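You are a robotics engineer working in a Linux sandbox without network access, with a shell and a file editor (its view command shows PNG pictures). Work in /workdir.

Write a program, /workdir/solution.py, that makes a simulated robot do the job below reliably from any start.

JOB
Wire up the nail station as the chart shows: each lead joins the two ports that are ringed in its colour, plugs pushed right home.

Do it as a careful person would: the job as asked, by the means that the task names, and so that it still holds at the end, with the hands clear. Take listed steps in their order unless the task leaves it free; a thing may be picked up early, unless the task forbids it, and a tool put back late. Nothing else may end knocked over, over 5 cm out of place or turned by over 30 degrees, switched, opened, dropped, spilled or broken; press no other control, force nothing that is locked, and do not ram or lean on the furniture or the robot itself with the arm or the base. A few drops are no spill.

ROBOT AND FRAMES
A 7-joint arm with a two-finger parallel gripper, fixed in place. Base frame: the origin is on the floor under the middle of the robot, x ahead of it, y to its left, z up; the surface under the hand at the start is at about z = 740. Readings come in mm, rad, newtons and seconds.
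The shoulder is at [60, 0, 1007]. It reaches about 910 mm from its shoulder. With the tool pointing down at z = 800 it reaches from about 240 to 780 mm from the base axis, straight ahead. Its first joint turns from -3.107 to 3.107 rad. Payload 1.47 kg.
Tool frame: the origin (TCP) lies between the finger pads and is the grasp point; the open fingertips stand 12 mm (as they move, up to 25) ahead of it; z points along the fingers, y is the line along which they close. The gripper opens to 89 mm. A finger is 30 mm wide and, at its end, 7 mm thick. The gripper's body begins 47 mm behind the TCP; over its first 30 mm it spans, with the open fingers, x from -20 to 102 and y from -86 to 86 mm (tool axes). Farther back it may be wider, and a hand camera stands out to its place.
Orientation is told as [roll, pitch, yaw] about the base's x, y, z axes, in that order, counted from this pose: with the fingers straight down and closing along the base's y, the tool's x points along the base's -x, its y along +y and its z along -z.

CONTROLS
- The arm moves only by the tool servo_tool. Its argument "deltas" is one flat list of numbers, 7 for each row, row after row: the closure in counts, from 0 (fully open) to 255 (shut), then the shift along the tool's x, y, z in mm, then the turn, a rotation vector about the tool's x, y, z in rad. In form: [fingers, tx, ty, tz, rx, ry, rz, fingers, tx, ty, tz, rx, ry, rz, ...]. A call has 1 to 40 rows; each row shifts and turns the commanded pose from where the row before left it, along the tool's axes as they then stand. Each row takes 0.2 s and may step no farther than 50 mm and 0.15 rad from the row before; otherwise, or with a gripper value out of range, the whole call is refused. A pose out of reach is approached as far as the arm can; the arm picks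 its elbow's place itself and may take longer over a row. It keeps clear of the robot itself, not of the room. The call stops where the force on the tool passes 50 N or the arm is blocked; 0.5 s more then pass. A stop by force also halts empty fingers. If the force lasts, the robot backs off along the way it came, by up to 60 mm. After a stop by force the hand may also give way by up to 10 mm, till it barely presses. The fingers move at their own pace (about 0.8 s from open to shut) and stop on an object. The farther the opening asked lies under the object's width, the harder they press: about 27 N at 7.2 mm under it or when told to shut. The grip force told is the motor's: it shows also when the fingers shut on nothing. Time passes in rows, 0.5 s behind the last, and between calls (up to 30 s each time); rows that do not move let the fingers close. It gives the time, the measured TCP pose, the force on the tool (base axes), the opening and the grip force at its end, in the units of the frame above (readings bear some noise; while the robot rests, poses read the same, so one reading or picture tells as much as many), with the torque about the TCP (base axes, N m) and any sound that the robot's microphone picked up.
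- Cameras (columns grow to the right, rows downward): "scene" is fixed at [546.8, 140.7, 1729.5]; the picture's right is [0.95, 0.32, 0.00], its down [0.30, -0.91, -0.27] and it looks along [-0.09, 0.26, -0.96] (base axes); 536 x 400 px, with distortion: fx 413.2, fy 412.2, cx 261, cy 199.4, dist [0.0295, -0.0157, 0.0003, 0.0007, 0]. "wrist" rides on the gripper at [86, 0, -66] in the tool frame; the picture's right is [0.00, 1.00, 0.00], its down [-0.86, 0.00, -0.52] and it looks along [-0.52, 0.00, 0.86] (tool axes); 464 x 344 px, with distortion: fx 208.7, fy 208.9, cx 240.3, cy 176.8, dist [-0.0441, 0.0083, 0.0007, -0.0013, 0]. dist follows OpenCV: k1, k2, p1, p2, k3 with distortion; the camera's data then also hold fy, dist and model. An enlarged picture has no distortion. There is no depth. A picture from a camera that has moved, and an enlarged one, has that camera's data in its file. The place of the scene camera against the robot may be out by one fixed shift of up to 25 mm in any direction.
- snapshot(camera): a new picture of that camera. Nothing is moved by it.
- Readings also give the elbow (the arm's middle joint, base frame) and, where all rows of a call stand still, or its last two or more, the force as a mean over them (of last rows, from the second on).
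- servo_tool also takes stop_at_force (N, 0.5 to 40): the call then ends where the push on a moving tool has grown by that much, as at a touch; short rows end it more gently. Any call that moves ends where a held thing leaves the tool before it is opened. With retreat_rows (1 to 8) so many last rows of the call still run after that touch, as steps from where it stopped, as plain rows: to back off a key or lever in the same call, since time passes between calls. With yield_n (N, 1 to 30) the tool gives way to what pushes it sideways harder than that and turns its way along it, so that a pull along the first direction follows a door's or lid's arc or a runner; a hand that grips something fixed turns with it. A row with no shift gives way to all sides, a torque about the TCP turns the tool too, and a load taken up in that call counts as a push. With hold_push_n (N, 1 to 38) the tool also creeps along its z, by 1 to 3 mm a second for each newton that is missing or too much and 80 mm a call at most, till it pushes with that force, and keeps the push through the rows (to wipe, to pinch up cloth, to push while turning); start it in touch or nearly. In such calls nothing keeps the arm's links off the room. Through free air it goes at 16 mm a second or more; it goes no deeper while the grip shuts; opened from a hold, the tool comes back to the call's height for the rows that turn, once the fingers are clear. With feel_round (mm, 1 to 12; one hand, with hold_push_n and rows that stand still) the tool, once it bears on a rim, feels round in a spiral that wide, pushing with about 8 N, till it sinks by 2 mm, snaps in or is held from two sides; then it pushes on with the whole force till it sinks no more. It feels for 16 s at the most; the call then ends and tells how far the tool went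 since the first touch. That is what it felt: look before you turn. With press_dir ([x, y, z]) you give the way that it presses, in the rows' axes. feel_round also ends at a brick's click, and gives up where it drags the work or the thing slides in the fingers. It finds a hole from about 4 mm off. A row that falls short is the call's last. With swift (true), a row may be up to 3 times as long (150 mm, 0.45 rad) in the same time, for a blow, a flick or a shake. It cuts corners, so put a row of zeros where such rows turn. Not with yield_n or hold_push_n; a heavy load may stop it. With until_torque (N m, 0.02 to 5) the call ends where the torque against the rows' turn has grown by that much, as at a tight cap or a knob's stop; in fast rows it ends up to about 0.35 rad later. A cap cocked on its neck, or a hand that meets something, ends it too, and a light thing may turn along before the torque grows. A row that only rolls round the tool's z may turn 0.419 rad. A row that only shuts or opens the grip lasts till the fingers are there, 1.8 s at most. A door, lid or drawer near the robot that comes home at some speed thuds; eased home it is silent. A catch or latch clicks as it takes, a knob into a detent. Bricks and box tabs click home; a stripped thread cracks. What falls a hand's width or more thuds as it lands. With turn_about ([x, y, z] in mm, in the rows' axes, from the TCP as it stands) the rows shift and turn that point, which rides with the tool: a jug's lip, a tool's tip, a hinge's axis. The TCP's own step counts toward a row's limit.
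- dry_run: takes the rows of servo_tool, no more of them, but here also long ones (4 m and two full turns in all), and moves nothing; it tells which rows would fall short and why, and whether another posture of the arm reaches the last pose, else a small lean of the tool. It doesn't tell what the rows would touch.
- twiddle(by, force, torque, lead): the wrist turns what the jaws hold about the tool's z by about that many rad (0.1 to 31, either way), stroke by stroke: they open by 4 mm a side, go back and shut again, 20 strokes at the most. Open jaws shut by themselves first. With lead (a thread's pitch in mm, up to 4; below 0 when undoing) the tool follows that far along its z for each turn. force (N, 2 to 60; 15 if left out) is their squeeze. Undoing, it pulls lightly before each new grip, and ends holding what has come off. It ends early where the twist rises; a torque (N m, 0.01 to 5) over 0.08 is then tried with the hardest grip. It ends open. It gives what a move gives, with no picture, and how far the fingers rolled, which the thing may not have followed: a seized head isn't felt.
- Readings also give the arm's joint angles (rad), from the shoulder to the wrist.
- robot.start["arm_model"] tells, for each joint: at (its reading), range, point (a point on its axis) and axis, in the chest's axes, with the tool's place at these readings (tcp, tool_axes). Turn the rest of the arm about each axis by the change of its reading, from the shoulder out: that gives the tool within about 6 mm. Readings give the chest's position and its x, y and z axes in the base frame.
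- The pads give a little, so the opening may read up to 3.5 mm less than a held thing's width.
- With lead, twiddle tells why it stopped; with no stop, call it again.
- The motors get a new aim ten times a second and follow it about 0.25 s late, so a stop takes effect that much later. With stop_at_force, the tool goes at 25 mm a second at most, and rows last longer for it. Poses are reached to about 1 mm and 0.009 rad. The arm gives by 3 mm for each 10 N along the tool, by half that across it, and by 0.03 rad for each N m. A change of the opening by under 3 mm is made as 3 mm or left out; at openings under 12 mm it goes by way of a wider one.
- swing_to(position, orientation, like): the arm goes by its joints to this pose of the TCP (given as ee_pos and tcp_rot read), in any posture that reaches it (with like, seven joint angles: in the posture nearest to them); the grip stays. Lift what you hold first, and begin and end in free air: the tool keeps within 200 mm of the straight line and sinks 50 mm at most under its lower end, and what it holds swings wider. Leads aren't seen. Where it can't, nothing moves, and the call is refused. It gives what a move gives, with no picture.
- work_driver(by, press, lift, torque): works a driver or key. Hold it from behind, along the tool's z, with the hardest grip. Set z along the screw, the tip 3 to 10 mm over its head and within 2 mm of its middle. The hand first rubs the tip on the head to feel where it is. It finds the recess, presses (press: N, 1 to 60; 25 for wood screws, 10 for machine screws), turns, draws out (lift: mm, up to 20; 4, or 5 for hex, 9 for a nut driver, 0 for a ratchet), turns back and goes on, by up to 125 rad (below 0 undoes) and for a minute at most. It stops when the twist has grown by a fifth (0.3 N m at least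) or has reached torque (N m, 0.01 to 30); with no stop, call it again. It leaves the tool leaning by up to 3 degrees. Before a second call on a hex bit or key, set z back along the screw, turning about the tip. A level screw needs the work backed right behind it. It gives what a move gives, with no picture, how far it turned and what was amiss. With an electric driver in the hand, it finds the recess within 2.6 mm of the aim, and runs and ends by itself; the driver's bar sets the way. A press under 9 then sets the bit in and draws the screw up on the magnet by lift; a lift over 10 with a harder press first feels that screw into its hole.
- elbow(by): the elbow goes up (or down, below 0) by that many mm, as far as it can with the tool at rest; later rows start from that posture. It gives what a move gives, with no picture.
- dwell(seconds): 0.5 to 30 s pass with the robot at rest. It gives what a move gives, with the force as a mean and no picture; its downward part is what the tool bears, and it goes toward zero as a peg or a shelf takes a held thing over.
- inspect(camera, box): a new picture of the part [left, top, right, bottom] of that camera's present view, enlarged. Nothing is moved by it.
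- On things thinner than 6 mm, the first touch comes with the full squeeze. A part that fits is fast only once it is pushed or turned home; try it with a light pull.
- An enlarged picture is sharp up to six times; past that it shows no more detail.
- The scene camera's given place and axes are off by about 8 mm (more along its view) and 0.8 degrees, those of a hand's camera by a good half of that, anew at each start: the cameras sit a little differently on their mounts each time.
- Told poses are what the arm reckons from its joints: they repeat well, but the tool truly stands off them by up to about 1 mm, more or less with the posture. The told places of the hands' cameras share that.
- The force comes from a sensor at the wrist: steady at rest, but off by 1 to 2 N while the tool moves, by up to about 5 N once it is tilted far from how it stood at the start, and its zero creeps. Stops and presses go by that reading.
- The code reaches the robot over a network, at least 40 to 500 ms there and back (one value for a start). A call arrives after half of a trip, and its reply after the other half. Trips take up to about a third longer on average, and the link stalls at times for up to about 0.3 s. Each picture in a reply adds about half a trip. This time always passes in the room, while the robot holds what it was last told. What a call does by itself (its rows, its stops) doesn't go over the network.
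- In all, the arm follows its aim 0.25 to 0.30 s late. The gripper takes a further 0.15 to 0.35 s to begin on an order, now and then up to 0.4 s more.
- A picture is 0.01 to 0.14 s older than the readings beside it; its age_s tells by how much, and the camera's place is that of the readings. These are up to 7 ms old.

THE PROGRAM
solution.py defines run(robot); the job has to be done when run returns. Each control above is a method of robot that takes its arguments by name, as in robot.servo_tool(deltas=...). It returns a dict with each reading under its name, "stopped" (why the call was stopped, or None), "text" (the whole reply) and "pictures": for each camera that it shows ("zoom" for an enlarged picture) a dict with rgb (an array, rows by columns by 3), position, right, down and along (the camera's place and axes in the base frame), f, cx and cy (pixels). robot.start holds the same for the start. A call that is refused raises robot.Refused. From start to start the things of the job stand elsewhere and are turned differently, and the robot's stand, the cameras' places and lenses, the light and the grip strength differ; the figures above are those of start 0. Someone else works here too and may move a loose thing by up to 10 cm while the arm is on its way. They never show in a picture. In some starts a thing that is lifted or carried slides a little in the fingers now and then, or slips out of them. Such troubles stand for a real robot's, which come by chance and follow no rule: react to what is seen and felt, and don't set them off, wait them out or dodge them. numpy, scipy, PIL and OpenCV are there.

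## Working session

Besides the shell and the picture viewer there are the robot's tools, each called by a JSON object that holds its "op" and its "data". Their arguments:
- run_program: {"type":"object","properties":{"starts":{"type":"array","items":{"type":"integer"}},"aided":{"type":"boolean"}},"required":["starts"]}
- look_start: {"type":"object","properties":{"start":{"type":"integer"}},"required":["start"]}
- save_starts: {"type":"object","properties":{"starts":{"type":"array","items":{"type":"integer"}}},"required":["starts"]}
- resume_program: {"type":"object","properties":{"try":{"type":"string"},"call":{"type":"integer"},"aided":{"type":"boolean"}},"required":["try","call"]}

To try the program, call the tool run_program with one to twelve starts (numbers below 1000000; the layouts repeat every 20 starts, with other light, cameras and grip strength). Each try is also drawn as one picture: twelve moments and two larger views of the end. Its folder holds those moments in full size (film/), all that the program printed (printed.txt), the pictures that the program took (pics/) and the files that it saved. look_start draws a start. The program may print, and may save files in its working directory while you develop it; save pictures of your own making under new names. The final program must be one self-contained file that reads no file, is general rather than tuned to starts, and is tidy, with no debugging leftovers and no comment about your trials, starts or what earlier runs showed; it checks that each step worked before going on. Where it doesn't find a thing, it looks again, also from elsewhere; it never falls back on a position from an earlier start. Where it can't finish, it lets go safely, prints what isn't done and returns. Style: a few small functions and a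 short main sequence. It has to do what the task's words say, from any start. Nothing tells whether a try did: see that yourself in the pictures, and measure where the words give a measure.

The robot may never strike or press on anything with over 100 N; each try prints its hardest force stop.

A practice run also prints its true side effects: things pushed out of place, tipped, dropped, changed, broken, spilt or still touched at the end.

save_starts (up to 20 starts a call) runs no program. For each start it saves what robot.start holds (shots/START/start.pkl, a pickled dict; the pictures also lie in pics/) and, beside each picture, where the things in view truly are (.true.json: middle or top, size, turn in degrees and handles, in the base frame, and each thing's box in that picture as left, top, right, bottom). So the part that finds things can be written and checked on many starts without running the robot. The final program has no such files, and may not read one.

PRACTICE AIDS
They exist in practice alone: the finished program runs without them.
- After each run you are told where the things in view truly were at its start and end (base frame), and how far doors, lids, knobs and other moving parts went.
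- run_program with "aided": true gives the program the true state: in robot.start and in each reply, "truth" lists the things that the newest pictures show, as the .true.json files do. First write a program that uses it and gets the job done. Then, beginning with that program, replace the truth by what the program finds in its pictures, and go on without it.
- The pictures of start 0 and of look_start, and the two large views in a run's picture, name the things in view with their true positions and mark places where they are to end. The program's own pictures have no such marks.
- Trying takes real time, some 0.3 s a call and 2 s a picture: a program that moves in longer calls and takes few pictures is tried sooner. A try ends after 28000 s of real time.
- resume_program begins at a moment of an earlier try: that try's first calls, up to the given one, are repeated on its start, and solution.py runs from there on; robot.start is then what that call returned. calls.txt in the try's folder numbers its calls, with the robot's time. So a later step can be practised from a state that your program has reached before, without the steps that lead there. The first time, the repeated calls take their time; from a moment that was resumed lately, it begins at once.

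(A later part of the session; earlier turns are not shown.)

{"op": "run_program", "data": {"starts": [0], "aided": true}}

```text
start 0: the program ran to its end; ended at 26 s after 21 calls; force stops 0; side effects: none; picture: runs/002_start0/film.png
truly, at the start (base frame, mm): purple lead middle [122.0, 513.0, 742.0]; purple plug middle [176.0, 611.0, 746.0], turned -49.0 degrees; purple plug middle [227.0, 552.0, 746.0], turned -49.0 degrees; green lead middle [290.0, 440.0, 743.0]; green plug middle [316.0, 549.0, 746.0], turned -34.0 degrees; green plug middle [381.0, 505.0, 746.0], turned -34.0 degrees; red lead middle [448.0, 322.0, 743.0]; red plug middle [440.0, 428.0, 746.0], turned -8.0 degrees; red plug middle [517.0, 418.0, 746.0], turned -8.0 degrees; blue lead middle [476.0, 203.0, 743.0]; blue plug middle [518.0, 309.0, 746.0], turned -41.0 degrees; blue plug middle [577.0, 258.0, 746.0], turned -41.0 degrees; yellow lead middle [532.0, 91.0, 742.0]; yellow plug middle [609.0, 176.0, 746.0], turned -62.0 degrees; yellow plug middle [645.0, 107.0, 746.0], turned -62.0 degrees
truly, at the end (base frame, mm): purple lead middle [122.0, 513.0, 742.0]; purple plug middle [176.0, 611.0, 746.0], turned -49.0 degrees; purple plug middle [227.0, 552.0, 746.0], turned -49.0 degrees; green lead middle [290.0, 440.0, 743.0]; green plug middle [316.0, 549.0, 746.0], turned -34.0 degrees; green plug middle [381.0, 505.0, 746.0], turned -34.0 degrees; red lead middle [448.0, 322.0, 743.0]; red plug middle [440.0, 428.0, 746.0], turned -8.0 degrees; red plug middle [517.0, 418.0, 746.0], turned -8.0 degrees; blue lead middle [476.0, 203.0, 743.0]; blue plug middle [518.0, 309.0, 746.0], turned -41.0 degrees; blue plug middle [577.0, 258.0, 746.0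], turned -41.0 degrees; yellow lead middle [532.0, 91.0, 742.0]; yellow plug middle [609.0, 176.0, 746.0], turned -62.0 degrees; yellow plug middle [645.0, 107.0, 746.0], turned -62.0 degrees; wiring chart middle [778.0, 617.0, 873.0], turned -30.0 degrees
t the tool's z of: [6.283, 0.0] | chest position: [0.1, -0.0, 1007.0] | chest axes: [[1.0, 0.0, 0.0], [0.0, 1.0, 0.0], [0.0, 0.0, 1.0]]
-- {} 0.9s []
t: 18.9 | ee_pos: [438.8, 427.8, 800.1] | tcp_rot: [0.0, 0.0, 1.429] | force: [0.2, -0.3, 0.2] | mean force: [0.23, -0.18, 0.14] | wrist_torque: [0.05, 0.04, -0.01] | width: 36.7 | grasp_force: 0.0 | joint angles: [-0.126, 1.225, 1.388, 1.71, -1.246, 1.353, -3.054] | elbow: [343.0, 15.9, 1097.1] | joints allow a turn about the tool's z of: [6.283, 0.0] | chest position: [0.1, -0.0, 1007.0] | chest axes: [[1.0, 0.0, 0.0], [0.0, 1.0, 0.0], [0.0, 0.0, 1.0]]
-- {} 0.7s []
t: 20.5 | ee_pos: [438.8, 427.8, 800.1] | tcp_rot: [0.0, 0.0, 1.429] | force: [0.2, -0.3, 0.2] | mean force: [0.21, -0.21, 0.17] | wrist_torque: [0.04, 0.04, -0.01] | width: 26.0 | grasp_force: 0.1 | joint angles: [-0.126, 1.225, 1.388, 1.71, -1.246, 1.353, -3.054] | elbow: [343.0, 15.9, 1097.1] | joints allow a turn about the tool's z of: [6.283, 0.0] | chest position: [0.1, -0.0, 1007.0] | chest axes: [[1.0, 0.0, 0.0], [0.0, 1.0, 0.0], [0.0, 0.0, 1.0]]
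-- {} 0.6s []
t: 21.9 | ee_pos: [438.8, 427.8, 800.1] | tcp_rot: [0.0, 0.0, 1.429] | force: [0.3, -0.1, 0.3] | mean force: [0.22, -0.2, 0.15] | wrist_torque: [0.02, 0.06, -0.01] | width: 18.9 | grasp_force: 0.1 | joint angles: [-0.126, 1.225, 1.388, 1.71, -1.246, 1.353, -3.054] | elbow: [343.0, 15.9, 1097.1] | joints allow a turn about the tool's z of: [6.283, 0.0] | chest position: [0.1, -0.0, 1007.0] | chest axes: [[1.0, 0.0, 0.0], [0.0, 1.0, 0.0], [0.0, 0.0, 1.0]]
-- {} 0.6s []
t: 23.2 | ee_pos: [438.8, 427.8, 800.1] | tcp_rot: [0.0, 0.0, 1.429] | force: [0.2, -0.2, 0.2] | mean force: [0.18, -0.22, 0.14] | wrist_torque: [0.03, 0.04, -0.01] | width: 12.1 | grasp_force: 0.0 | joint angles: [-0.126, 1.225, 1.388, 1.71, -1.246, 1.353, -3.054] | elbow: [343.0, 15.9, 1097.1] | joints allow a turn about the tool's z of: [6.283, 0.0] | chest position: [0.1, -0.0, 1007.0] | chest axes: [[1.0, 0.0, 0.0], [0.0, 1.0, 0.0], [0.0, 0.0, 1.0]]
-- {} 1.0s []
t: 24.9 | ee_pos: [438.8, 427.8, 800.1] | tcp_rot: [0.0, 0.0, 1.429] | force: [0.2, -0.1, 0.2] | mean force: [0.19, -0.23, 0.15] | wrist_torque: [0.02, 0.05, -0.01] | width: 0.0 | grasp_force: 21.2 | joint angles: [-0.126, 1.225, 1.388, 1.71, -1.246, 1.353, -3.054] | elbow: [343.0, 15.9, 1097.1] | joints allow a turn about the tool's z of: [6.283, 0.0] | chest position: [0.1, -0.0, 1007.0] | chest axes: [[1.0, 0.0, 0.0], [0.0, 1.0, 0.0], [0.0, 0.0, 1.0]]
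```

```bash
cd /workdir; ls -R runs/002_start0; cat runs/002_start0/calls.txt | cut -c1-200; cut -c1-420 runs/002_start0/printed.txt | tail -n +2 | head -40
```

```text
runs/002_start0:
calls.txt
film
film.png
pics
printed.txt
solution.py
w1.pkl
w2.pkl
w3.pkl
w4.pkl
z2.pkl
z3.pkl
z4.pkl

runs/002_start0/film:
00_0s.png
01_0s.png
02_5s.png
03_5s.png
04_12s.png
05_12s.png
06_17s.png
07_17s.png
08_23s.png
09_23s.png
10_26s.png
11_26s.png

runs/002_start0/pics:
000_scene.json
000_scene.png
000_wrist.json
000_wrist.png
002_wrist.json
002_wrist.png
005_wrist.json
005_wrist.png
006_zoom.json
006_zoom.png
008_wrist.json
008_wrist.png
009_zoom.json
009_zoom.png
024_wrist.json
024_wrist.png
025_zoom.json
025_zoom.png
1 2.9 s servo_tool
2 3.1 s snapshot
3 5.5 s servo_tool
4 5.7 s snapshot
5 6.1 s inspect
6 9.0 s servo_tool
7 9.2 s snapshot
8 9.6 s inspect
9 11.7 s servo_tool
10 12.7 s servo_tool
11 13.7 s servo_tool
12 14.7 s servo_tool
13 15.7 s servo_tool
14 17.3 s servo_tool
15 18.9 s servo_tool
16 20.5 s servo_tool
17 21.9 s servo_tool
18 23.2 s servo_tool
19 24.9 s servo_tool
20 25.2 s snapshot
21 25.6 s inspect
>> goal [440 400 900]
-- {} 1.4s []
t: 2.9 | ee_pos: [439.7, 400.0, 900.0] | tcp_rot: [0.005, 0.002, 0.782] | force: [0.1, -0.2, 0.4] | wrist_torque: [0.03, 0.01, 0.0] | width: 88.7 | grasp_force: 0.0 | joint angles: [0.621, 0.34, 0.213, 1.806, -0.077, 1.004, -3.06] | elbow: [173.0, 94.0, 1266.1] | joints allow a turn about the tool's z of: [6.283, 0.0] | chest position: [0.1, -0.0, 1007.0] | chest axes: [[1.0, 0.0, 0.0], [0.0, 1.0, 0.0], [0.0, 0.0, 1.
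>> goal [480 440 830]
-- {} 1.1s []
t: 5.5 | ee_pos: [480.3, 439.7, 829.6] | tcp_rot: [-0.005, -0.304, 0.789] | force: [-0.1, -0.1, 0.4] | wrist_torque: [-0.02, 0.01, -0.03] | width: 88.7 | grasp_force: 0.1 | joint angles: [0.6, 0.468, 0.215, 1.953, -0.236, 0.435, -2.951] | elbow: [201.1, 110.1, 1245.1] | joints allow a turn about the tool's z of: [6.283, -0.524] | chest position: [0.1, -0.0, 1007.0] | chest axes: [[1.0, 0.0, 0.0], [0.0, 1.0, 0.0], [0.
taken dict_keys(['stopped', 'text', 'taken', 'truth', 'pictures'])
2.86 times; it has an f, cx and cy of its own dict_keys(['stopped', 'text', '2.86 times; it has an f, cx and cy of its own', 'truth', 'pictures']) {'position': array([408.5, 367.7, 866.6]), 'right': array([-0.7087,  0.7056, -0.0061]), 'down': array([0.4637, 0.4722, 0.7497]), 'along': array([ 0.5319,  0.5285, -0.6618]), 'f': 597.2, 'cx': 232.3, 'cy': 223.0, 'age_s': 0.033, 'rgb': (348, 464, 3)}
>> goal [440 428 800]
-- {} 1.4s []
t: 9.0 | ee_pos: [439.6, 428.8, 800.4] | tcp_rot: [0.0, 0.0, 1.429] | force: [0.2, -0.2, -0.1] | wrist_torque: [0.03, 0.04, 0.0] | width: 88.7 | grasp_force: 0.0 | joint angles: [-0.12, 1.227, 1.388, 1.703, -1.246, 1.354, -3.056] | elbow: [343.0, 17.7, 1097.1] | joints allow a turn about the tool's z of: [6.283, 0.0] | chest position: [0.1, -0.0, 1007.0] | chest axes: [[1.0, 0.0, 0.0], [0.0, 1.0, 0.0], [0.0, 0.0, 1.0
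-- {} 1.0s []
t: 11.7 | ee_pos: [439.9, 427.8, 800.0] | tcp_rot: [0.0, 0.0, 1.429] | force: [0.1, -0.2, 0.1] | mean force: [0.26, -0.17, 0.02] | wrist_torque: [0.04, 0.03, -0.01] | width: 88.7 | grasp_force: 0.0 | joint angles: [-0.124, 1.227, 1.388, 1.705, -1.246, 1.353, -3.056] | elbow: [343.2, 17.1, 1096.8] | joints allow a turn about the tool's z of: [6.283, 0.0] | chest position: [0.1, -0.0, 1007.0] | chest axes: [[1.0, 0.0, 
-- {} 0.7s []
t: 12.7 | ee_pos: [439.8, 427.8, 800.1] | tcp_rot: [0.0, 0.0, 1.429] | force: [0.0, -0.1, 0.1] | wrist_torque: [0.02, 0.01, -0.01] | width: 88.7 | grasp_force: 0.0 | joint angles: [-0.124, 1.227, 1.388, 1.705, -1.246, 1.353, -3.056] | elbow: [343.2, 17.1, 1096.8] | joints allow a turn about the tool's z of: [6.283, 0.0] | chest position: [0.1, -0.0, 1007.0] | chest axes: [[1.0, 0.0, 0.0], [0.0, 1.0, 0.0], [0.0, 0.0, 
-- {} 0.5s []
t: 13.7 | ee_pos: [439.8, 427.8, 800.1] | tcp_rot: [0.0, 0.0, 1.429] | force: [0.2, -0.2, 0.1] | wrist_torque: [0.03, 0.04, -0.01] | width: 88.7 | grasp_force: 0.1 | joint angles: [-0.124, 1.227, 1.388, 1.705, -1.246, 1.353, -3.056] | elbow: [343.2, 17.1, 1096.8] | joints allow a turn about the tool's z of: [6.283, 0.0] | chest position: [0.1, -0.0, 1007.0] | chest axes: [[1.0, 0.0, 0.0], [0.0, 1.0, 0.0], [0.0, 0.0, 
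-- {} 0.5s []
t: 14.7 | ee_pos: [439.8, 427.8, 800.1] | tcp_rot: [0.0, 0.0, 1.429] | force: [0.1, -0.1, 0.0] | wrist_torque: [0.01, 0.03, 0.0] | width: 88.7 | grasp_force: 0.0 | joint angles: [-0.124, 1.227, 1.388, 1.705, -1.246, 1.353, -3.056] | elbow: [343.2, 17.1, 1096.8] | joints allow a turn about the tool's z of: [6.283, 0.0] | chest position: [0.1, -0.0, 1007.0] | chest axes: [[1.0, 0.0, 0.0], [0.0, 1.0, 0.0], [0.0, 0.0, 1.
-- {} 0.5s []
t: 15.7 | ee_pos: [438.8, 427.8, 800.1] | tcp_rot: [0.0, 0.0, 1.429] | force: [0.1, -0.2, 0.1] | wrist_torque: [0.02, 0.03, -0.01] | width: 88.7 | grasp_force: 0.1 | joint angles: [-0.126, 1.225, 1.388, 1.71, -1.246, 1.353, -3.054] | elbow: [343.0, 15.9, 1097.1] | joints allow a turn about the tool's z of: [6.283, 0.0] | chest position: [0.1, -0.0, 1007.0] | chest axes: [[1.0, 0.0, 0.0], [0.0, 1.0, 0.0], [0.0, 0.0, 1
-- {} 0.7s []
t: 17.3 | ee_pos: [438.8, 427.8, 800.1] | tcp_rot: [0.0, 0.0, 1.429] | force: [0.3, -0.2, 0.3] | mean force: [0.25, -0.18, 0.16] | wrist_torque: [0.03, 0.06, -0.01] | width: 54.1 | grasp_force: 0.1 | joint angles: [-0.126, 1.225, 1.388, 1.71, -1.246, 1.353, -3.054] | elbow: [343.0, 15.9, 1097.1] | joints allow a turn about the tool's z of: [6.283, 0.0] | chest position: [0.1, -0.0, 1007.0] | chest axes: [[1.0, 0.0, 0
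-- {} 0.9s []
t: 18.9 | ee_pos: [438.8, 427.8, 800.1] | tcp_rot: [0.0, 0.0, 1.429] | force: [0.2, -0.3, 0.2] | mean force: [0.23, -0.18, 0.14] | wrist_torque: [0.05, 0.04, -0.01] | width: 36.7 | grasp_force: 0.0 | joint angles: [-0.126, 1.225, 1.388, 1.71, -1.246, 1.353, -3.054] | elbow: [343.0, 15.9, 1097.1] | joints allow a turn about the tool's z of: [6.283, 0.0] | chest position: [0.1, -0.0, 1007.0] | chest axes: [[1.0, 0.0, 0
-- {} 0.7s []
t: 20.5 | ee_pos: [438.8, 427.8, 800.1] | tcp_rot: [0.0, 0.0, 1.429] | force: [0.2, -0.3, 0.2] | mean force: [0.21, -0.21, 0.17] | wrist_torque: [0.04, 0.04, -0.01] | width: 26.0 | grasp_force: 0.1 | joint angles: [-0.126, 1.225, 1.388, 1.71, -1.246, 1.353, -3.054] | elbow: [343.0, 15.9, 1097.1] | joints allow a turn about the tool's z of: [6.283, 0.0] | chest position: [0.1, -0.0, 1007.0] | chest axes: [[1.0, 0.0, 0
-- {} 0.6s []
t: 21.9 | ee_pos: [438.8, 427.8, 800.1] | tcp_rot: [0.0, 0.0, 1.429] | force: [0.3, -0.1, 0.3] | mean force: [0.22, -0.2, 0.15] | wrist_torque: [0.02, 0.06, -0.01] | width: 18.9 | grasp_force: 0.1 | joint angles: [-0.126, 1.225, 1.388, 1.71, -1.246, 1.353, -3.054] | elbow: [343.0, 15.9, 1097.1] | joints allow a turn about the tool's z of: [6.283, 0.0] | chest position: [0.1, -0.0, 1007.0] | chest axes: [[1.0, 0.0, 0.
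-- {} 0.6s []
t: 23.2 | ee_pos: [438.8, 427.8, 800.1] | tcp_rot: [0.0, 0.0, 1.429] | force: [0.2, -0.2, 0.2] | mean force: [0.18, -0.22, 0.14] | wrist_torque: [0.03, 0.04, -0.01] | width: 12.1 | grasp_force: 0.0 | joint angles: [-0.126, 1.225, 1.388, 1.71, -1.246, 1.353, -3.054] | elbow: [343.0, 15.9, 1097.1] | joints allow a turn about the tool's z of: [6.283, 0.0] | chest position: [0.1, -0.0, 1007.0] | chest axes: [[1.0, 0.0, 0
-- {} 1.0s []
t: 24.9 | ee_pos: [438.8, 427.8, 800.1] | tcp_rot: [0.0, 0.0, 1.429] | force: [0.2, -0.1, 0.2] | mean force: [0.19, -0.23, 0.15] | wrist_torque: [0.02, 0.05, -0.01] | width: 0.0 | grasp_force: 21.2 | joint angles: [-0.126, 1.225, 1.388, 1.71, -1.246, 1.353, -3.054] | elbow: [343.0, 15.9, 1097.1] | joints allow a turn about the tool's z of: [6.283, 0.0] | chest position: [0.1, -0.0, 1007.0] | chest axes: [[1.0, 0.0, 0
```

View /workdir/runs/002_start0/film.png

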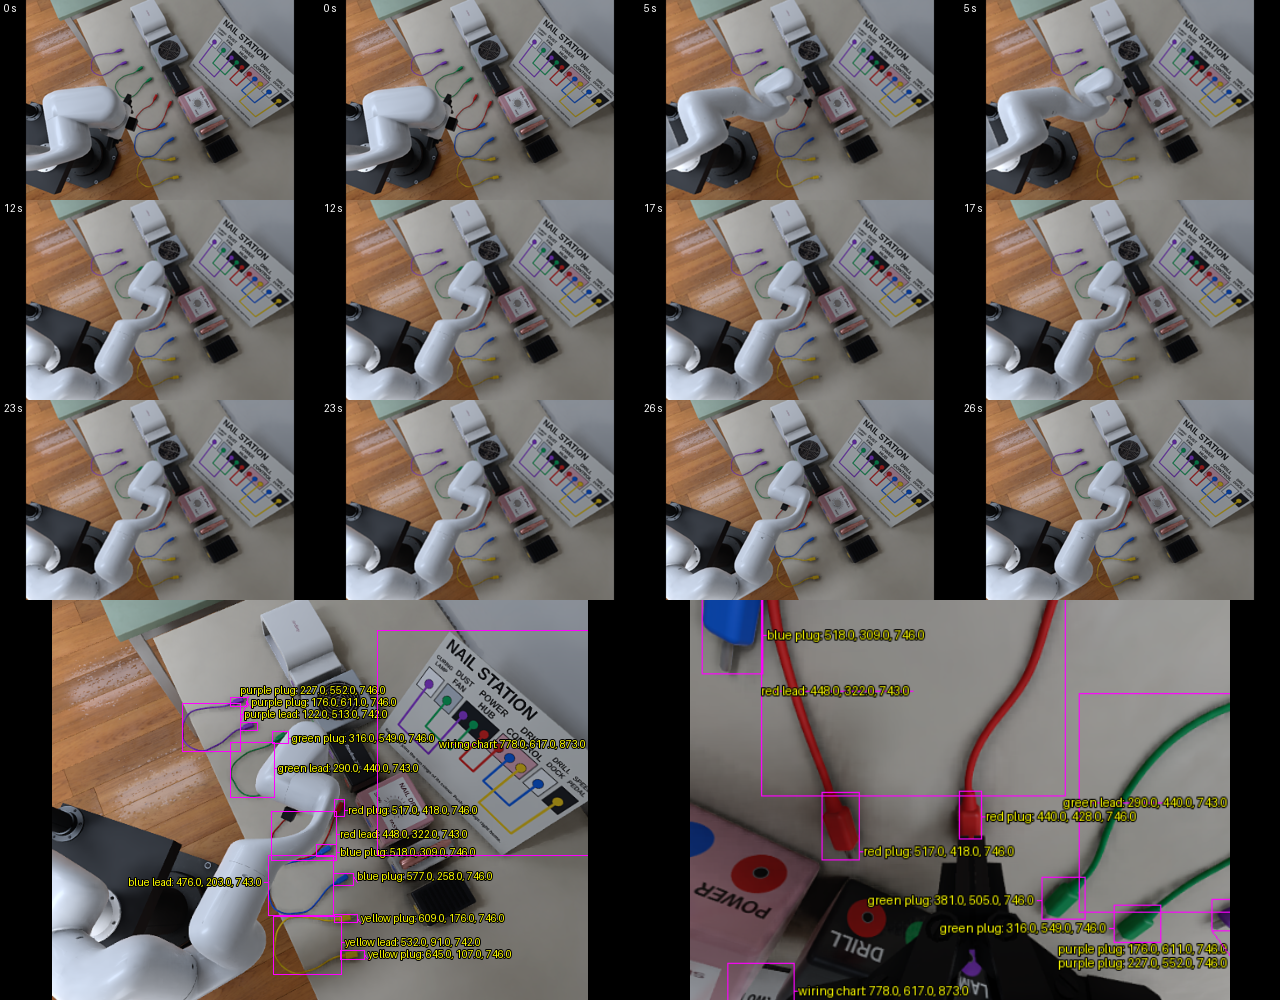

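```bash
cd /workdir; cat > dev/mont.py <<'EOF'
import sys,cv2,numpy as np
def mont(files,out,cols=3,scale=1.0,rot=True):
    ims=[]
    for f in files:
        im=cv2.imread(f) if isinstance(f,str) else f
        if rot and isinstance(f,str) and 'scene' not in f: im=im[::-1,::-1].copy()
        im=cv2.resize(im,None,fx=scale,fy=scale,interpolation=cv2.INTER_CUBIC)
        if isinstance(f,str): cv2.putText(im,f.split('/')[-1][:-4],(4,14),0,0.45,(255,255,0),1)
        ims.append(im)
    h=max(i.shape[0] for i in ims); w=max(i.shape[1] for i in ims)
    rows=(len(ims)+cols-1)//cols
    M=np.zeros((rows*h,cols*w,3),np.uint8)
    for k,i in enumerate(ims): M[k//cols*h:k//cols*h+i.shape[0],k%cols*w:k%cols*w+i.shape[1]]=i
    cv2.imwrite(out,M)
if __name__=='__main__':
    mont(sys.argv[4:],sys.argv[1],int(sys.argv[2]),float(sys.argv[3]))
EOF
P=runs/002_start0/pics; python3 dev/mont.py v/a.png 3 1.3 $P/002_wrist.png $P/005_wrist.png $P/006_zoom.png $P/008_wrist.png $P/009_zoom.png $P/025_zoom.png; cat $P/009_zoom.json $P/025_zoom.json; python3 -c "
import pickle
print(pickle.load(open('runs/002_start0/z3.pkl','rb'))['truth'])"
```

```text
{"position": [427.8, 343.5, 866.1], "right": [-0.9901, 0.14, -0.0013], "down": [0.1192, 0.8479, 0.5165], "along": [0.0734, 0.5113, -0.8563], "f": 600.2, "cx": 232.5, "cy": 223.0, "age_s": 0.035}{"position": [546.8, 140.7, 1729.5], "right": [0.9487, 0.3161, 0.0], "down": [0.3042, -0.9132, -0.271], "along": [-0.0857, 0.2571, -0.9626], "f": 1020.4, "cx": 98.2, "cy": 245.6, "age_s": 0.055}[{'name': 'purple lead', 'centre': [122.0, 513.0, 742.0], 'corners': [[60.0, 521.0, 742.0], [116.0, 450.0, 741.0], [210.0, 538.0, 746.0], [159.0, 597.0, 746.0]], 'top_z': 747.0}, {'name': 'purple plug', 'centre': [176.0, 611.0, 746.0], 'size': [13.0, 13.0, 48.0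], 'yaw': -49.0, 'tilt': 90, 'foot_top_z': [740.0, 753.0]}, {'name': 'purple plug', 'centre': [227.0, 552.0, 746.0], 'size': [13.0, 13.0, 48.0], 'yaw': -49.0, 'tilt': 90, 'foot_top_z': [740.0, 753.0]}, {'name': 'green lead', 'centre': [290.0, 440.0, 743.0], 'corners': [[304.0, 531.0, 746.0], [228.0, 423.0, 742.0], [297.0, 377.0, 742.0], [369.0, 487.0, 746.0]], 'top_z': 747.0}, {'name': 'green plug', 'centre': [316.0, 549.0, 746.0], 'size': [13.0, 13.0, 48.0], 'yaw': -34.0, 'tilt': 90, 'foot_top_z': [740.0, 753.0]}, {'name': 'green plug', 'centre': [381.0, 505.0, 746.0], 'size': [13.0, 13.0, 48.0], 'yaw': -34.0, 'tilt': 90, 'foot_top_z': [740.0, 753.0]}, {'name': 'red lead', 'centre': [448.0, 322.0, 743.0], 'corners': [[437.0, 406.0, 746.0], [397.0, 275.0, 742.0], [478.0, 275.0, 742.0], [514.0, 396.0, 746.0]], 'top_z': 747.0}, {'name': 'red plug', 'centre': [440.0, 428.0, 746.0], 'size': [13.0, 13.0, 48.0], 'yaw': -8.0, 'tilt': 90, 'foot_top_z': [740.0, 753.0]}, {'name': 'red plug', 'centre': [517.0, 418.0, 746.0], 'size': [13.0, 13.0, 48.0], 'yaw': -8.0, 'tilt': 90, 'foot_top_z': [740.0, 753.0]}, {'name': 'blue lead', 'centre': [476.0, 203.0, 743.0], 'corners': [[502.0, 291.0, 746.0], [416.0, 207.0, 742.0], [470.0, 140.0, 742.0], [561.0, 240.0, 746.0]], 'top_z': 747.0}, {'name': 'blue plug', 'centre': [518.0, 309.0, 746.0], 'size': [13.0, 13.0, 52.0], 'yaw': -41.0, 'tilt': 90, 'foot_top_z': [740.0, 753.0]}, {'name': 'blue plug', 'centre': [577.0, 258.0, 746.0], 'size': [13.0, 13.0, 52.0], 'yaw': -41.0, 'tilt': 90, 'foot_top_z': [740.0, 753.0]}, {'name': 'yellow lead', 'centre': [532.0, 91.0, 742.0], 'corners': [[474.0, 114.0, 742.0], [508.0, 33.0, 739.0], [624.0, 96.0, 746.0], [587.0, 165.0, 746.0]], 'top_z': 747.0}, {'name': 'yellow plug', 'centre': [609.0, 176.0, 746.0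], 'size': [13.0, 13.0, 52.0], 'yaw': -62.0, 'tilt': 90, 'foot_top_z': [740.0, 753.0]}, {'name': 'yellow plug', 'centre': [645.0, 107.0, 746.0], 'size': [13.0, 13.0, 52.0], 'yaw': -62.0, 'tilt': 90, 'foot_top_z': [740.0, 753.0]}, {'name': 'wiring chart', 'centre': [778.0, 617.0, 873.0], 'size': [420.0, 193.0, 265.0], 'yaw': -30.0, 'tilt': 0, 'foot_top_z': [740.0, 1005.0]}]
```

View /workdir/v/a.png

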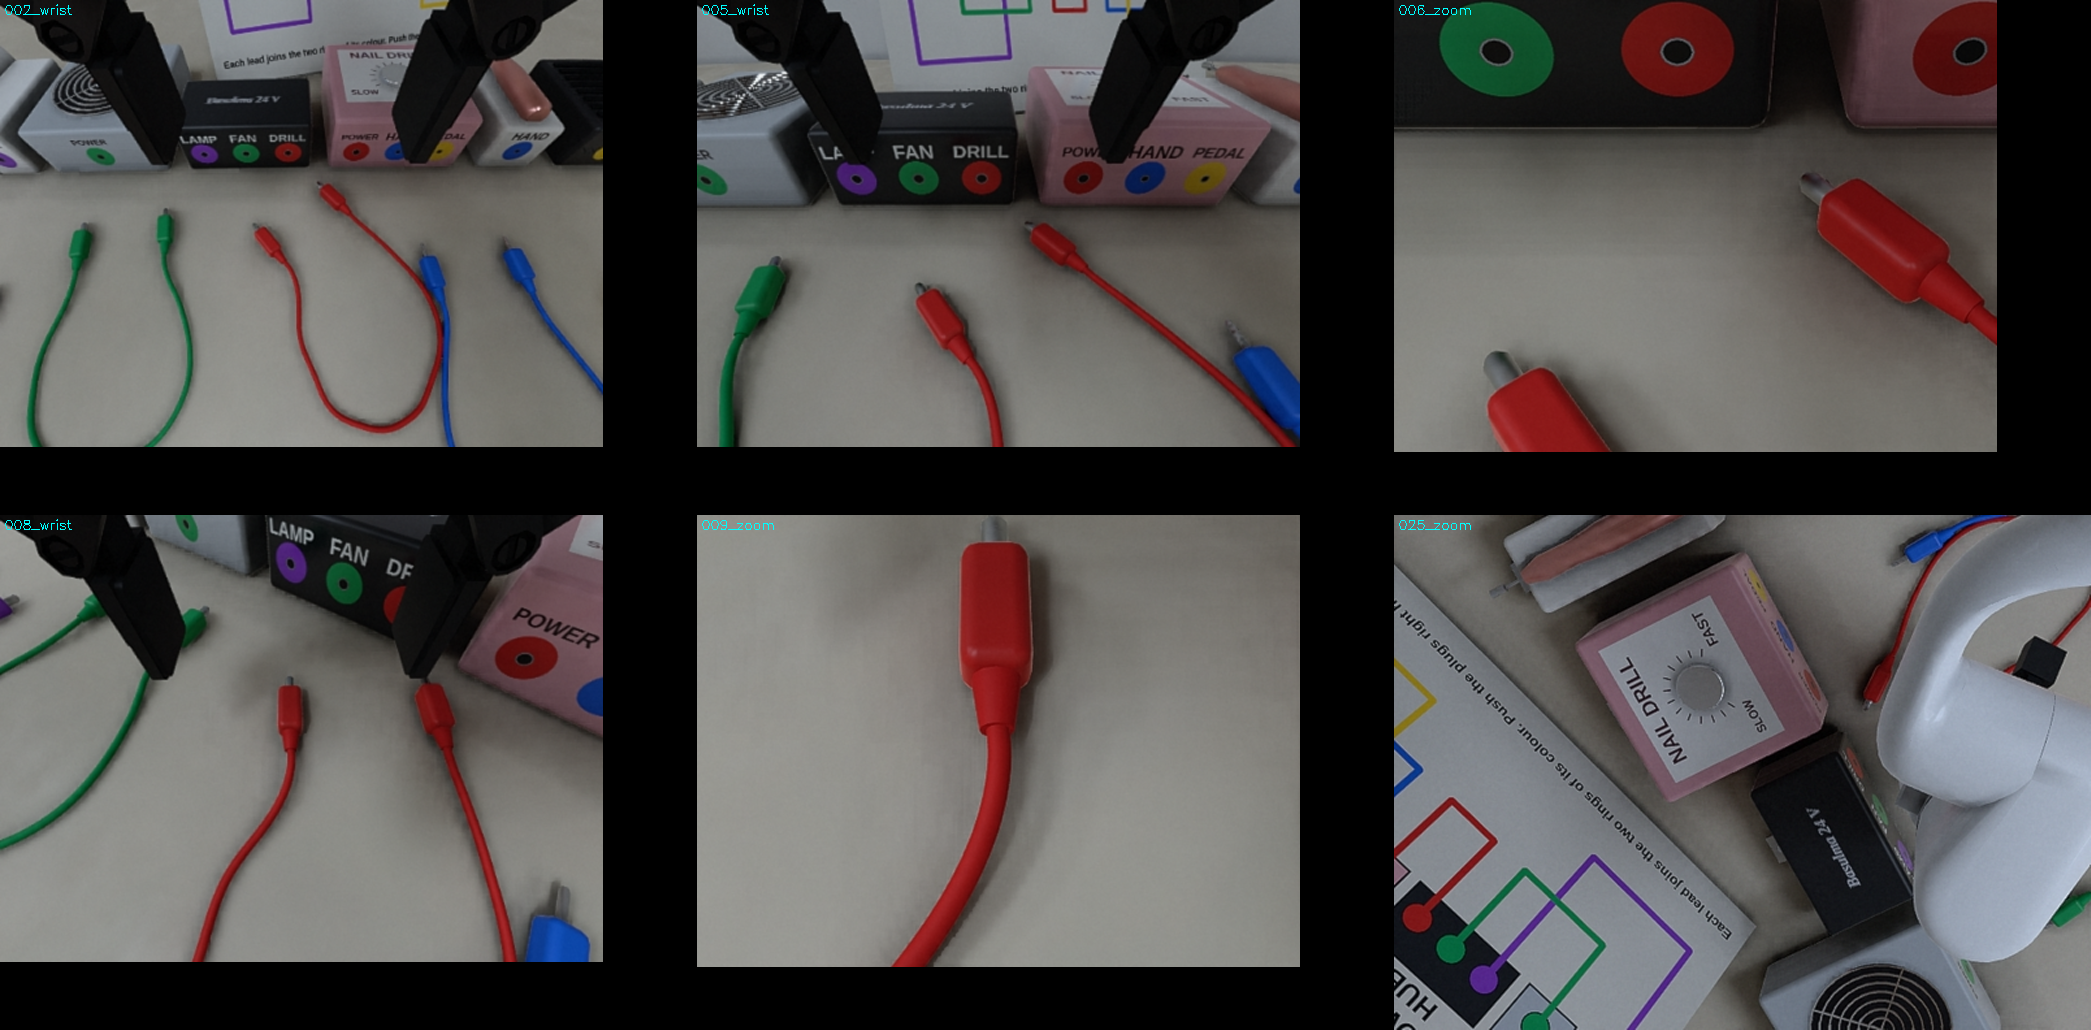

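```bash
cd /workdir; cat > dev/base.py <<'EOF'
import pickle, time
import numpy as np, cv2
from scipy.spatial.transform import Rotation as Rot
R0=np.diag([-1.,1,-1])
def rot_of(r): return Rot.from_euler('xyz',r['tcp_rot']).as_matrix()@R0
def down(yaw,tilt=0.): return Rot.from_euler('ZY',[yaw,-tilt]).as_matrix()@R0
def hd(yaw): return np.array([np.cos(yaw),np.sin(yaw),0])
class Arm:
    def __init__(s,robot,grip=0):
        s.robot=robot; s.r=robot.start; s.grip=grip; s.n=0; s.cp=s.p; s.cR=s.R; s.quiet=False
    @property
    def p(s): return np.array(s.r['ee_pos'])
    @property
    def R(s): return rot_of(s.r)
    def rows(s,p,R,step=40,turn=0.14):
        p0=s.cp; Ra=s.cR
        rv=Rot.from_matrix(Ra.T@R).as_rotvec()
        n=max(1,int(np.ceil(max(np.linalg.norm(p-p0)/step,np.linalg.norm(rv)/turn))))
        out=[]
        for i in range(n):
            Ri=Ra@Rot.from_rotvec(rv*i/n).as_matrix()
            out+=[s.grip,*(Ri.T@(p-p0)/n),*(rv/n)]
        s.cp=p.copy(); s.cR=R.copy()
        return [float(v) for v in out]
    def call(s,rows,**k):
        t=time.time()
        s.r=r=s.robot.servo_tool(deltas=rows,**k)
        known={'stopped','text','t','ee_pos','tcp_rot','force','wrist_torque','width','grasp_force','joint angles','elbow','chest position','chest axes','pictures','truth','mean force',"joints allow a turn about the tool's z of"}
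        if not s.quiet:
            print('t%.1f'%r['t'],k or '','p',r['ee_pos'],'err',np.round(s.p-s.cp,1),np.round(Rot.from_matrix(s.R@s.cR.T).as_rotvec(),3),'F',r.get('mean force',r['force']),'w',r['width'],r['grasp_force'],r['stopped'] or '',{a:b for a,b in r.items() if a not in known} or '')
        if r['stopped']: s.cp=s.p; s.cR=s.R
        return s.r
    def move(s,p,R=None,step=40,settle=0,**k):
        R=s.cR if R is None else R
        return s.call(s.rows(np.array(p,float),R,step)+[s.grip,0,0,0,0,0,0]*settle,**k)
    def still(s,n=1,**k): return s.call([s.grip,0,0,0,0,0,0]*n,**k)
    def save(s,r,name):
        d={k:v for k,v in r.items()}; d['state']={k:v for k,v in s.r.items() if k!='pictures'}
        pickle.dump(d,open(name+'.pkl','wb'))
    def snap(s,name): s.save(s.robot.snapshot(camera='wrist'),name)
    def zoom(s,name,box): s.save(s.robot.inspect(camera='wrist',box=box),name)
EOF
cat dev/base.py > solution.py; cat >> solution.py <<'EOF'
def run(robot):
    a=Arm(robot)
    yaw=np.radians(30)
    a.grip=190
    a.move([400,500,850],down(yaw),settle=2)
    for ax in range(3):
        print('axis',ax)
        for i in range(8):
            d=np.zeros(3); d[ax]=0.4 if i<5 else -0.4
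            a.move(a.cp+d,settle=2)
    print('touch')
    for g in (190,215):
        a.grip=g
        a.move([395,540,775],down(yaw),settle=2)
        a.move([395,540,755],step=2,stop_at_force=3)
        a.still(3)
        a.move(a.cp+[0,0,10],settle=2)
    a.grip=0
    k=0
    for p,y,t in (([440,400,900],45,0),([420,470,860],15,0),([500,360,860],70,0),([480,440,840],45,0.35),([480,440,900],45,-0.3),([490,480,830],45,0)):
        a.move(p,down(np.radians(y),t),settle=3); a.snap(f'c{k}'); k+=1
EOF
```

```text
(no output)
```

{"op": "run_program", "data": {"starts": [0]}}

```text
start 0: the program ran to its end; ended at 65 s after 45 calls; force stops 0; side effects: none; picture: runs/003_start0/film.png
truly, at the start (base frame, mm): purple lead middle [122.0, 513.0, 742.0]; purple plug middle [176.0, 611.0, 746.0], turned -49.0 degrees; purple plug middle [227.0, 552.0, 746.0], turned -49.0 degrees; green lead middle [290.0, 440.0, 743.0]; green plug middle [316.0, 549.0, 746.0], turned -34.0 degrees; green plug middle [381.0, 505.0, 746.0], turned -34.0 degrees; red lead middle [448.0, 322.0, 743.0]; red plug middle [440.0, 428.0, 746.0], turned -8.0 degrees; red plug middle [517.0, 418.0, 746.0], turned -8.0 degrees; blue lead middle [476.0, 203.0, 743.0]; blue plug middle [518.0, 309.0, 746.0], turned -41.0 degrees; blue plug middle [577.0, 258.0, 746.0], turned -41.0 degrees; yellow lead middle [532.0, 91.0, 742.0]; yellow plug middle [609.0, 176.0, 746.0], turned -62.0 degrees; yellow plug middle [645.0, 107.0, 746.0], turned -62.0 degrees
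truly, at the end (base frame, mm): purple lead middle [122.0, 513.0, 742.0]; purple plug middle [176.0, 611.0, 746.0], turned -49.0 degrees; purple plug middle [227.0, 552.0, 746.0], turned -49.0 degrees; green lead middle [290.0, 440.0, 743.0]; green plug middle [316.0, 549.0, 746.0], turned -34.0 degrees; green plug middle [382.0, 505.0, 746.0], turned -34.0 degrees; red lead middle [448.0, 322.0, 743.0]; red plug middle [440.0, 428.0, 746.0], turned -8.0 degrees; red plug middle [517.0, 418.0, 746.0], turned -8.0 degrees; blue lead middle [476.0, 203.0, 743.0]; blue plug middle [518.0, 309.0, 746.0], turned -41.0 degrees; blue plug middle [577.0, 258.0, 746.0], turned -41.0 degrees; yellow lead middle [532.0, 91.0, 742.0]; yellow plug middle [609.0, 176.0, 746.0], turned -62.0 degrees; yellow plug middle [645.0, 107.0, 746.0], turned -62.0 degrees; wiring chart middle [778.0, 617.0, 873.0], turned -30.0 degrees
 -0.003] F [0.01, -0.34, 0.14] w 21.9 0.0  
t33.5  p [400.5, 501.0, 851.1] err [-0.3  0.2 -0.5] [-0.002 -0.001 -0.003] F [-0.03, -0.22, 0.12] w 21.9 0.0  
t34.9  p [400.6, 501.1, 851.3] err [-0.2  0.3  0.1] [-0.002 -0.001 -0.003] F [-0.09, -0.22, 0.09] w 21.9 0.1  
t36.3  p [400.6, 501.1, 851.3] err [-0.2  0.3  0.5] [-0.002 -0.001 -0.003] F [-0.07, -0.2, 0.07] w 21.9 0.1  
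touch
t38.1  p [394.5, 540.3, 774.8] err [-0.5  0.3 -0.2] [-0.003  0.001 -0.003] F [0.35, 0.08, 0.57] w 21.9 0.0  
t39.5 {'stop_at_force': 3} p [394.9, 540.9, 774.5] err [-0.1  0.9 19.5] [-0.002 -0.001 -0.003] F [0.1, -0.1, 1.3] w 21.9 0.1 stopped in row 4: the force on the tool changed by as much as was asked; the commanded pose now lies on the row's line, as far along as the tool got {'stopped in row 4': "the force on the tool changed by as much as was asked; the commanded pose now lies on the row's line, as far along as the tool got"}
t40.9  p [394.9, 540.8, 774.4] err [ 0.  -0.1 -0.1] [0. 0. 0.] F [0.1, 0.05, 1.49] w 21.9 0.1  
t42.4  p [395.0, 540.2, 784.1] err [ 0.1 -0.7 -0.4] [0. 0. 0.] F [-0.17, -0.19, 0.3] w 22.4 0.1  
t43.8  p [394.5, 539.5, 774.3] err [-0.5 -0.5 -0.7] [0.001 0.003 0.001] F [0.0, -0.1, 0.64] w 13.9 0.2  
t45.4 {'stop_at_force': 3} p [395.0, 539.8, 773.2] err [ 0.  -0.2 18.2] [0.001 0.003 0.001] F [-0.1, 0.4, 1.4] w 13.9 0.0 stopped in row 4: the force on the tool changed by as much as was asked; the commanded pose now lies on the row's line, as far along as the tool got {'stopped in row 4': "the force on the tool changed by as much as was asked; the commanded pose now lies on the row's line, as far along as the tool got"}
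t46.8  p [395.1, 539.7, 773.1] err [ 0.1 -0.1 -0.1] [0. 0. 0.] F [-0.18, 0.22, 1.01] w 13.9 0.1  
t48.2  p [394.9, 539.3, 782.8] err [-0.1 -0.5 -0.4] [ 0.001 -0.002  0.   ] F [0.09, -0.07, 0.25] w 14.5 0.0  
t50.6  p [440.0, 399.6, 899.6] err [ 0.  -0.4 -0.4] [ 0.001  0.004 -0.001] F [-0.13, -0.52, 0.48] w 88.4 0.1  
t53.2  p [419.8, 469.6, 860.2] err [-0.2 -0.4  0.2] [0. 0. 0.] F [0.04, 0.04, -0.1] w 88.4 0.0  
t56.4  p [500.7, 358.8, 859.9] err [ 0.7 -1.2 -0.1] [ 0.002 -0.001  0.   ] F [0.22, -0.73, 0.24] w 88.4 0.1  
t59.0  p [479.5, 439.4, 839.9] err [-0.5 -0.6 -0.1] [ 0.001 -0.001 -0.   ] F [-0.18, 0.25, 0.2] w 88.4 0.1  
t61.7  p [479.7, 439.6, 900.5] err [-0.3 -0.4  0.5] [-0.003 -0.003 -0.002] F [0.49, -0.78, 0.02] w 88.4 0.0  
t64.1  p [490.3, 479.7, 830.1] err [ 0.3 -0.3  0.1] [-0.001 -0.001 -0.005] F [0.18, 0.06, -0.03] w 88.4 0.0
```

```bash
cd /workdir; cat runs/003*/printed.txt | cut -c1-260
```

```text
t2.9  p [399.3, 500.6, 850.2] err [-0.7  0.6  0.2] [-0.002 -0.001 -0.003] F [0.21, 0.42, -0.13] w 21.9 0.0  
axis 0
t4.2  p [400.3, 500.6, 850.2] err [-0.1  0.6  0.2] [-0.002 -0.001 -0.003] F [0.14, -0.29, 0.13] w 21.9 0.1  
t5.7  p [400.3, 500.6, 850.3] err [-0.5  0.6  0.3] [-0.002 -0.001 -0.003] F [0.12, -0.3, 0.11] w 21.9 0.0  
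t7.0  p [400.3, 500.6, 850.3] err [-0.9  0.6  0.3] [-0.002 -0.001 -0.003] F [0.14, -0.31, 0.14] w 21.9 0.1  
t8.4  p [401.6, 499.9, 850.2] err [ 0.  -0.1  0.2] [-0.002 -0.001 -0.003] F [0.16, -0.27, 0.02] w 22.4 0.0  
t9.9  p [401.6, 499.9, 850.3] err [-0.4 -0.1  0.3] [-0.002 -0.001 -0.003] F [0.16, -0.27, 0.03] w 22.4 0.1  
t11.3  p [401.6, 499.9, 850.3] err [ 0.  -0.1  0.3] [-0.002 -0.001 -0.003] F [0.18, -0.27, 0.02] w 22.4 0.2  
t12.6  p [401.6, 499.9, 850.3] err [ 0.4 -0.1  0.3] [-0.002 -0.001 -0.003] F [0.19, -0.26, 0.05] w 22.4 0.1  
t14.0  p [400.3, 500.5, 850.3] err [-0.5  0.5  0.3] [-0.002 -0.001 -0.003] F [0.11, -0.2, 0.11] w 22.4 0.0  
axis 1
t15.4  p [400.4, 500.5, 850.3] err [-0.4  0.1  0.3] [-0.002 -0.001 -0.003] F [0.14, -0.19, 0.14] w 22.4 0.0  
t16.8  p [400.4, 500.5, 850.3] err [-0.4 -0.3  0.3] [-0.002 -0.001 -0.003] F [0.13, -0.21, 0.15] w 22.4 0.1  
t18.2  p [400.9, 502.0, 850.2] err [0.1 0.8 0.2] [-0.002 -0.001 -0.003] F [0.14, -0.12, 0.13] w 22.4 0.0  
t19.6  p [400.9, 501.9, 850.3] err [0.1 0.3 0.3] [-0.002 -0.001 -0.003] F [0.12, -0.14, 0.21] w 22.4 0.1  
t21.0  p [400.9, 501.9, 850.3] err [ 0.1 -0.1  0.3] [-0.002 -0.001 -0.003] F [0.12, -0.17, 0.22] w 22.4 0.0  
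t22.4  p [400.9, 501.9, 850.3] err [0.1 0.3 0.3] [-0.002 -0.001 -0.003] F [0.1, -0.16, 0.2] w 22.4 0.0  
t23.8  p [400.9, 501.9, 850.3] err [0.1 0.7 0.3] [-0.002 -0.001 -0.003] F [0.09, -0.17, 0.22] w 22.4 0.0  
t25.2  p [400.9, 501.9, 850.3] err [0.1 1.1 0.3] [-0.002 -0.001 -0.003] F [0.1, -0.19, 0.2] w 22.4 0.0  
axis 2
t26.6  p [400.9, 501.9, 850.3] err [ 0.1  1.1 -0.1] [-0.002 -0.001 -0.003] F [0.09, -0.19, 0.2] w 22.4 0.1  
t27.9  p [400.4, 501.2, 851.1] err [-0.4  0.4  0.3] [-0.002 -0.001 -0.003] F [-0.05, -0.34, 0.11] w 21.9 0.1  
t29.3  p [400.4, 501.2, 851.1] err [-0.4  0.4 -0.1] [-0.002 -0.001 -0.003] F [-0.05, -0.25, 0.09] w 21.9 0.1  
t30.7  p [400.5, 501.2, 851.1] err [-0.3  0.4 -0.5] [-0.002 -0.001 -0.003] F [-0.07, -0.26, 0.08] w 21.9 0.1  
t32.1  p [400.6, 501.2, 852.6] err [-0.2  0.4  0.6] [-0.002 -0.001 -0.003] F [0.01, -0.34, 0.14] w 21.9 0.0  
t33.5  p [400.5, 501.0, 851.1] err [-0.3  0.2 -0.5] [-0.002 -0.001 -0.003] F [-0.03, -0.22, 0.12] w 21.9 0.0  
t34.9  p [400.6, 501.1, 851.3] err [-0.2  0.3  0.1] [-0.002 -0.001 -0.003] F [-0.09, -0.22, 0.09] w 21.9 0.1  
t36.3  p [400.6, 501.1, 851.3] err [-0.2  0.3  0.5] [-0.002 -0.001 -0.003] F [-0.07, -0.2, 0.07] w 21.9 0.1  
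touch
t38.1  p [394.5, 540.3, 774.8] err [-0.5  0.3 -0.2] [-0.003  0.001 -0.003] F [0.35, 0.08, 0.57] w 21.9 0.0  
t39.5 {'stop_at_force': 3} p [394.9, 540.9, 774.5] err [-0.1  0.9 19.5] [-0.002 -0.001 -0.003] F [0.1, -0.1, 1.3] w 21.9 0.1 stopped in row 4: the force on the tool changed by as much as was asked; the commanded pose now lies on the row's line, as far along as
t40.9  p [394.9, 540.8, 774.4] err [ 0.  -0.1 -0.1] [0. 0. 0.] F [0.1, 0.05, 1.49] w 21.9 0.1  
t42.4  p [395.0, 540.2, 784.1] err [ 0.1 -0.7 -0.4] [0. 0. 0.] F [-0.17, -0.19, 0.3] w 22.4 0.1  
t43.8  p [394.5, 539.5, 774.3] err [-0.5 -0.5 -0.7] [0.001 0.003 0.001] F [0.0, -0.1, 0.64] w 13.9 0.2  
t45.4 {'stop_at_force': 3} p [395.0, 539.8, 773.2] err [ 0.  -0.2 18.2] [0.001 0.003 0.001] F [-0.1, 0.4, 1.4] w 13.9 0.0 stopped in row 4: the force on the tool changed by as much as was asked; the commanded pose now lies on the row's line, as far along as th
t46.8  p [395.1, 539.7, 773.1] err [ 0.1 -0.1 -0.1] [0. 0. 0.] F [-0.18, 0.22, 1.01] w 13.9 0.1  
t48.2  p [394.9, 539.3, 782.8] err [-0.1 -0.5 -0.4] [ 0.001 -0.002  0.   ] F [0.09, -0.07, 0.25] w 14.5 0.0  
t50.6  p [440.0, 399.6, 899.6] err [ 0.  -0.4 -0.4] [ 0.001  0.004 -0.001] F [-0.13, -0.52, 0.48] w 88.4 0.1  
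t53.2  p [419.8, 469.6, 860.2] err [-0.2 -0.4  0.2] [0. 0. 0.] F [0.04, 0.04, -0.1] w 88.4 0.0  
t56.4  p [500.7, 358.8, 859.9] err [ 0.7 -1.2 -0.1] [ 0.002 -0.001  0.   ] F [0.22, -0.73, 0.24] w 88.4 0.1  
t59.0  p [479.5, 439.4, 839.9] err [-0.5 -0.6 -0.1] [ 0.001 -0.001 -0.   ] F [-0.18, 0.25, 0.2] w 88.4 0.1  
t61.7  p [479.7, 439.6, 900.5] err [-0.3 -0.4  0.5] [-0.003 -0.003 -0.002] F [0.49, -0.78, 0.02] w 88.4 0.0  
t64.1  p [490.3, 479.7, 830.1] err [ 0.3 -0.3  0.1] [-0.001 -0.001 -0.005] F [0.18, 0.06, -0.03] w 88.4 0.0  
```

```bash
cd /workdir; cat > dev/vis0.py <<'EOF'
import pickle,cv2,numpy as np,sys
from base import *
from scipy.optimize import least_squares
HUES={'purple':275,'green':147,'red':2,'blue':218,'yellow':48}
def masks(rgb):
    hsv=cv2.cvtColor(cv2.GaussianBlur(rgb,(0,0),0.7).astype(np.float32)/255,cv2.COLOR_RGB2HSV)
    return {c:((abs((hsv[...,0]-h+180)%360-180)<(14 if c in('red','yellow') else 24))&(hsv[...,1]>0.55)&(hsv[...,2]>0.12)).astype(np.uint8) for c,h in HUES.items()}
def norm(pic,uv):
    K=np.array([[pic['f'],0,pic['cx']],[0,pic.get('fy',pic['f']),pic['cy']],[0,0,1]])
    return cv2.undistortPoints(np.array(uv,float).reshape(-1,1,2),K,np.array(pic.get('dist',np.zeros(5)),float)).reshape(-1,2)
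def rings(pic):
    out=[]
    for c,m in masks(pic['rgb']).items():
        cs,h=cv2.findContours(m,cv2.RETR_CCOMP,cv2.CHAIN_APPROX_NONE)
        for i,k in enumerate(cs):
            if h[0][i][3]>=0 or h[0][i][2]<0 or len(k)<25: continue
            e=cv2.fitEllipse(k); A=np.pi*e[1][0]*e[1][1]/4
            if abs(cv2.contourArea(k)/A-1)>0.06: continue
            hole=max((cs[j] for j in range(len(cs)) if h[0][j][3]==i),key=cv2.contourArea)
            M=cv2.moments(hole)
            out.append((c,np.array([M['m10'],M['m01']])/M['m00'],k[:,0]))
    return out
if __name__=='__main__':
    V=[pickle.load(open(f'runs/003_start0/c{k}.pkl','rb')) for k in range(6)]
    obs=[]
    for v in V:
        pic=v['pictures']['wrist']; Rc=np.array([pic['right'],pic['down'],pic['along']]).T
        R=rot_of(v['state']); p=np.array(v['state']['ee_pos'])
        print('cam in tool',(R.T@(pic['position']-p)).round(2),Rot.from_matrix(R.T@Rc).as_rotvec().round(4))
        for c,uv,k in rings(pic):
            d=Rc@np.append(norm(pic,uv)[0],1); P=pic['position']+d*(764-pic['position'][2])/d[2]
            obs.append((c,P,pic,Rc,norm(pic,uv)[0],norm(pic,k)))
    G=[]
    for o in obs:
        for g in G:
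            if g[0][0]==o[0] and np.linalg.norm(g[0][1]-o[1])<30: g.append(o); break
        else: G.append([o])
    G=[g for g in G if len(g)>1]
    def res(x):
        dR=Rot.from_rotvec(x[3:6]).as_matrix(); r=[x[:3]/5*0.3,x[3:6]/0.008*0.3]
        for i,g in enumerate(G):
            for c,P,pic,Rc,n,k in g:
                q=(Rc@dR).T@(x[6+3*i:9+3*i]-pic['position']-Rc@x[:3]); r.append((q[:2]/q[2]-n)*209)
        return np.concatenate(r)
    s=least_squares(res,np.concatenate([np.zeros(6)]+[g[0][1] for g in G]))
    x=s.x; print(x[:6].round(4),np.sqrt(np.mean(s.fun[6:]**2)))
    dR=Rot.from_rotvec(x[3:6]).as_matrix()
    for i,g in enumerate(G):
        P=x[6+3*i:9+3*i]
        def rr(y):
            n=hd(y[0]); r=[]
            for c,_,pic,Rc,_,k in g:
                o=pic['position']+Rc@x[:3]; d=np.c_[k,np.ones(len(k))]@(Rc@dR).T
                Q=o+d*(((P-o)@n)/(d@n))[:,None]; r.append(np.linalg.norm(Q-P,axis=1)-y[1])
            return np.concatenate(r)
        y=least_squares(rr,[0.8,13]).x
        print(g[0][0],len(g),P.round(1),np.degrees(y[0]).round(1),y[1].round(2))
EOF
python3 dev/vis0.py
```

```text
cam in tool [ 8.562e+01 -7.000e-02 -6.593e+01] [-0.4237 -0.4288  1.528 ]
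cam in tool [ 85.76  -0.5  -65.6 ] [-0.4268 -0.4275  1.5272]
cam in tool [ 8.582e+01 -8.000e-02 -6.627e+01] [-0.4235 -0.4254  1.5274]
cam in tool [ 85.84  -0.61 -65.83] [-0.4249 -0.4257  1.5262]
cam in tool [ 85.91  -0.55 -65.96] [-0.426  -0.4268  1.528 ]
cam in tool [ 85.84  -0.17 -65.7 ] [-0.4253 -0.4274  1.5257]
[ 1.4131e+00  1.0786e+00 -7.2500e-01  5.9000e-03 -7.0000e-04  6.4000e-03] 0.29438574593467226
green 5 [484.5 508.3 766.5] 46.1 13.56
red 4 [563.  430.  766.7] 45.7 12.34
red 5 [514.3 478.5 766.9] 45.1 13.88
purple 4 [453.7 537.1 767.7] 46.6 13.05
green 2 [378.  613.9 766.9] 43.6 11.66
yellow 2 [622.8 370.1 767.1] 44.7 12.35
blue 2 [590.9 400.1 768.4] 46.6 11.69
```

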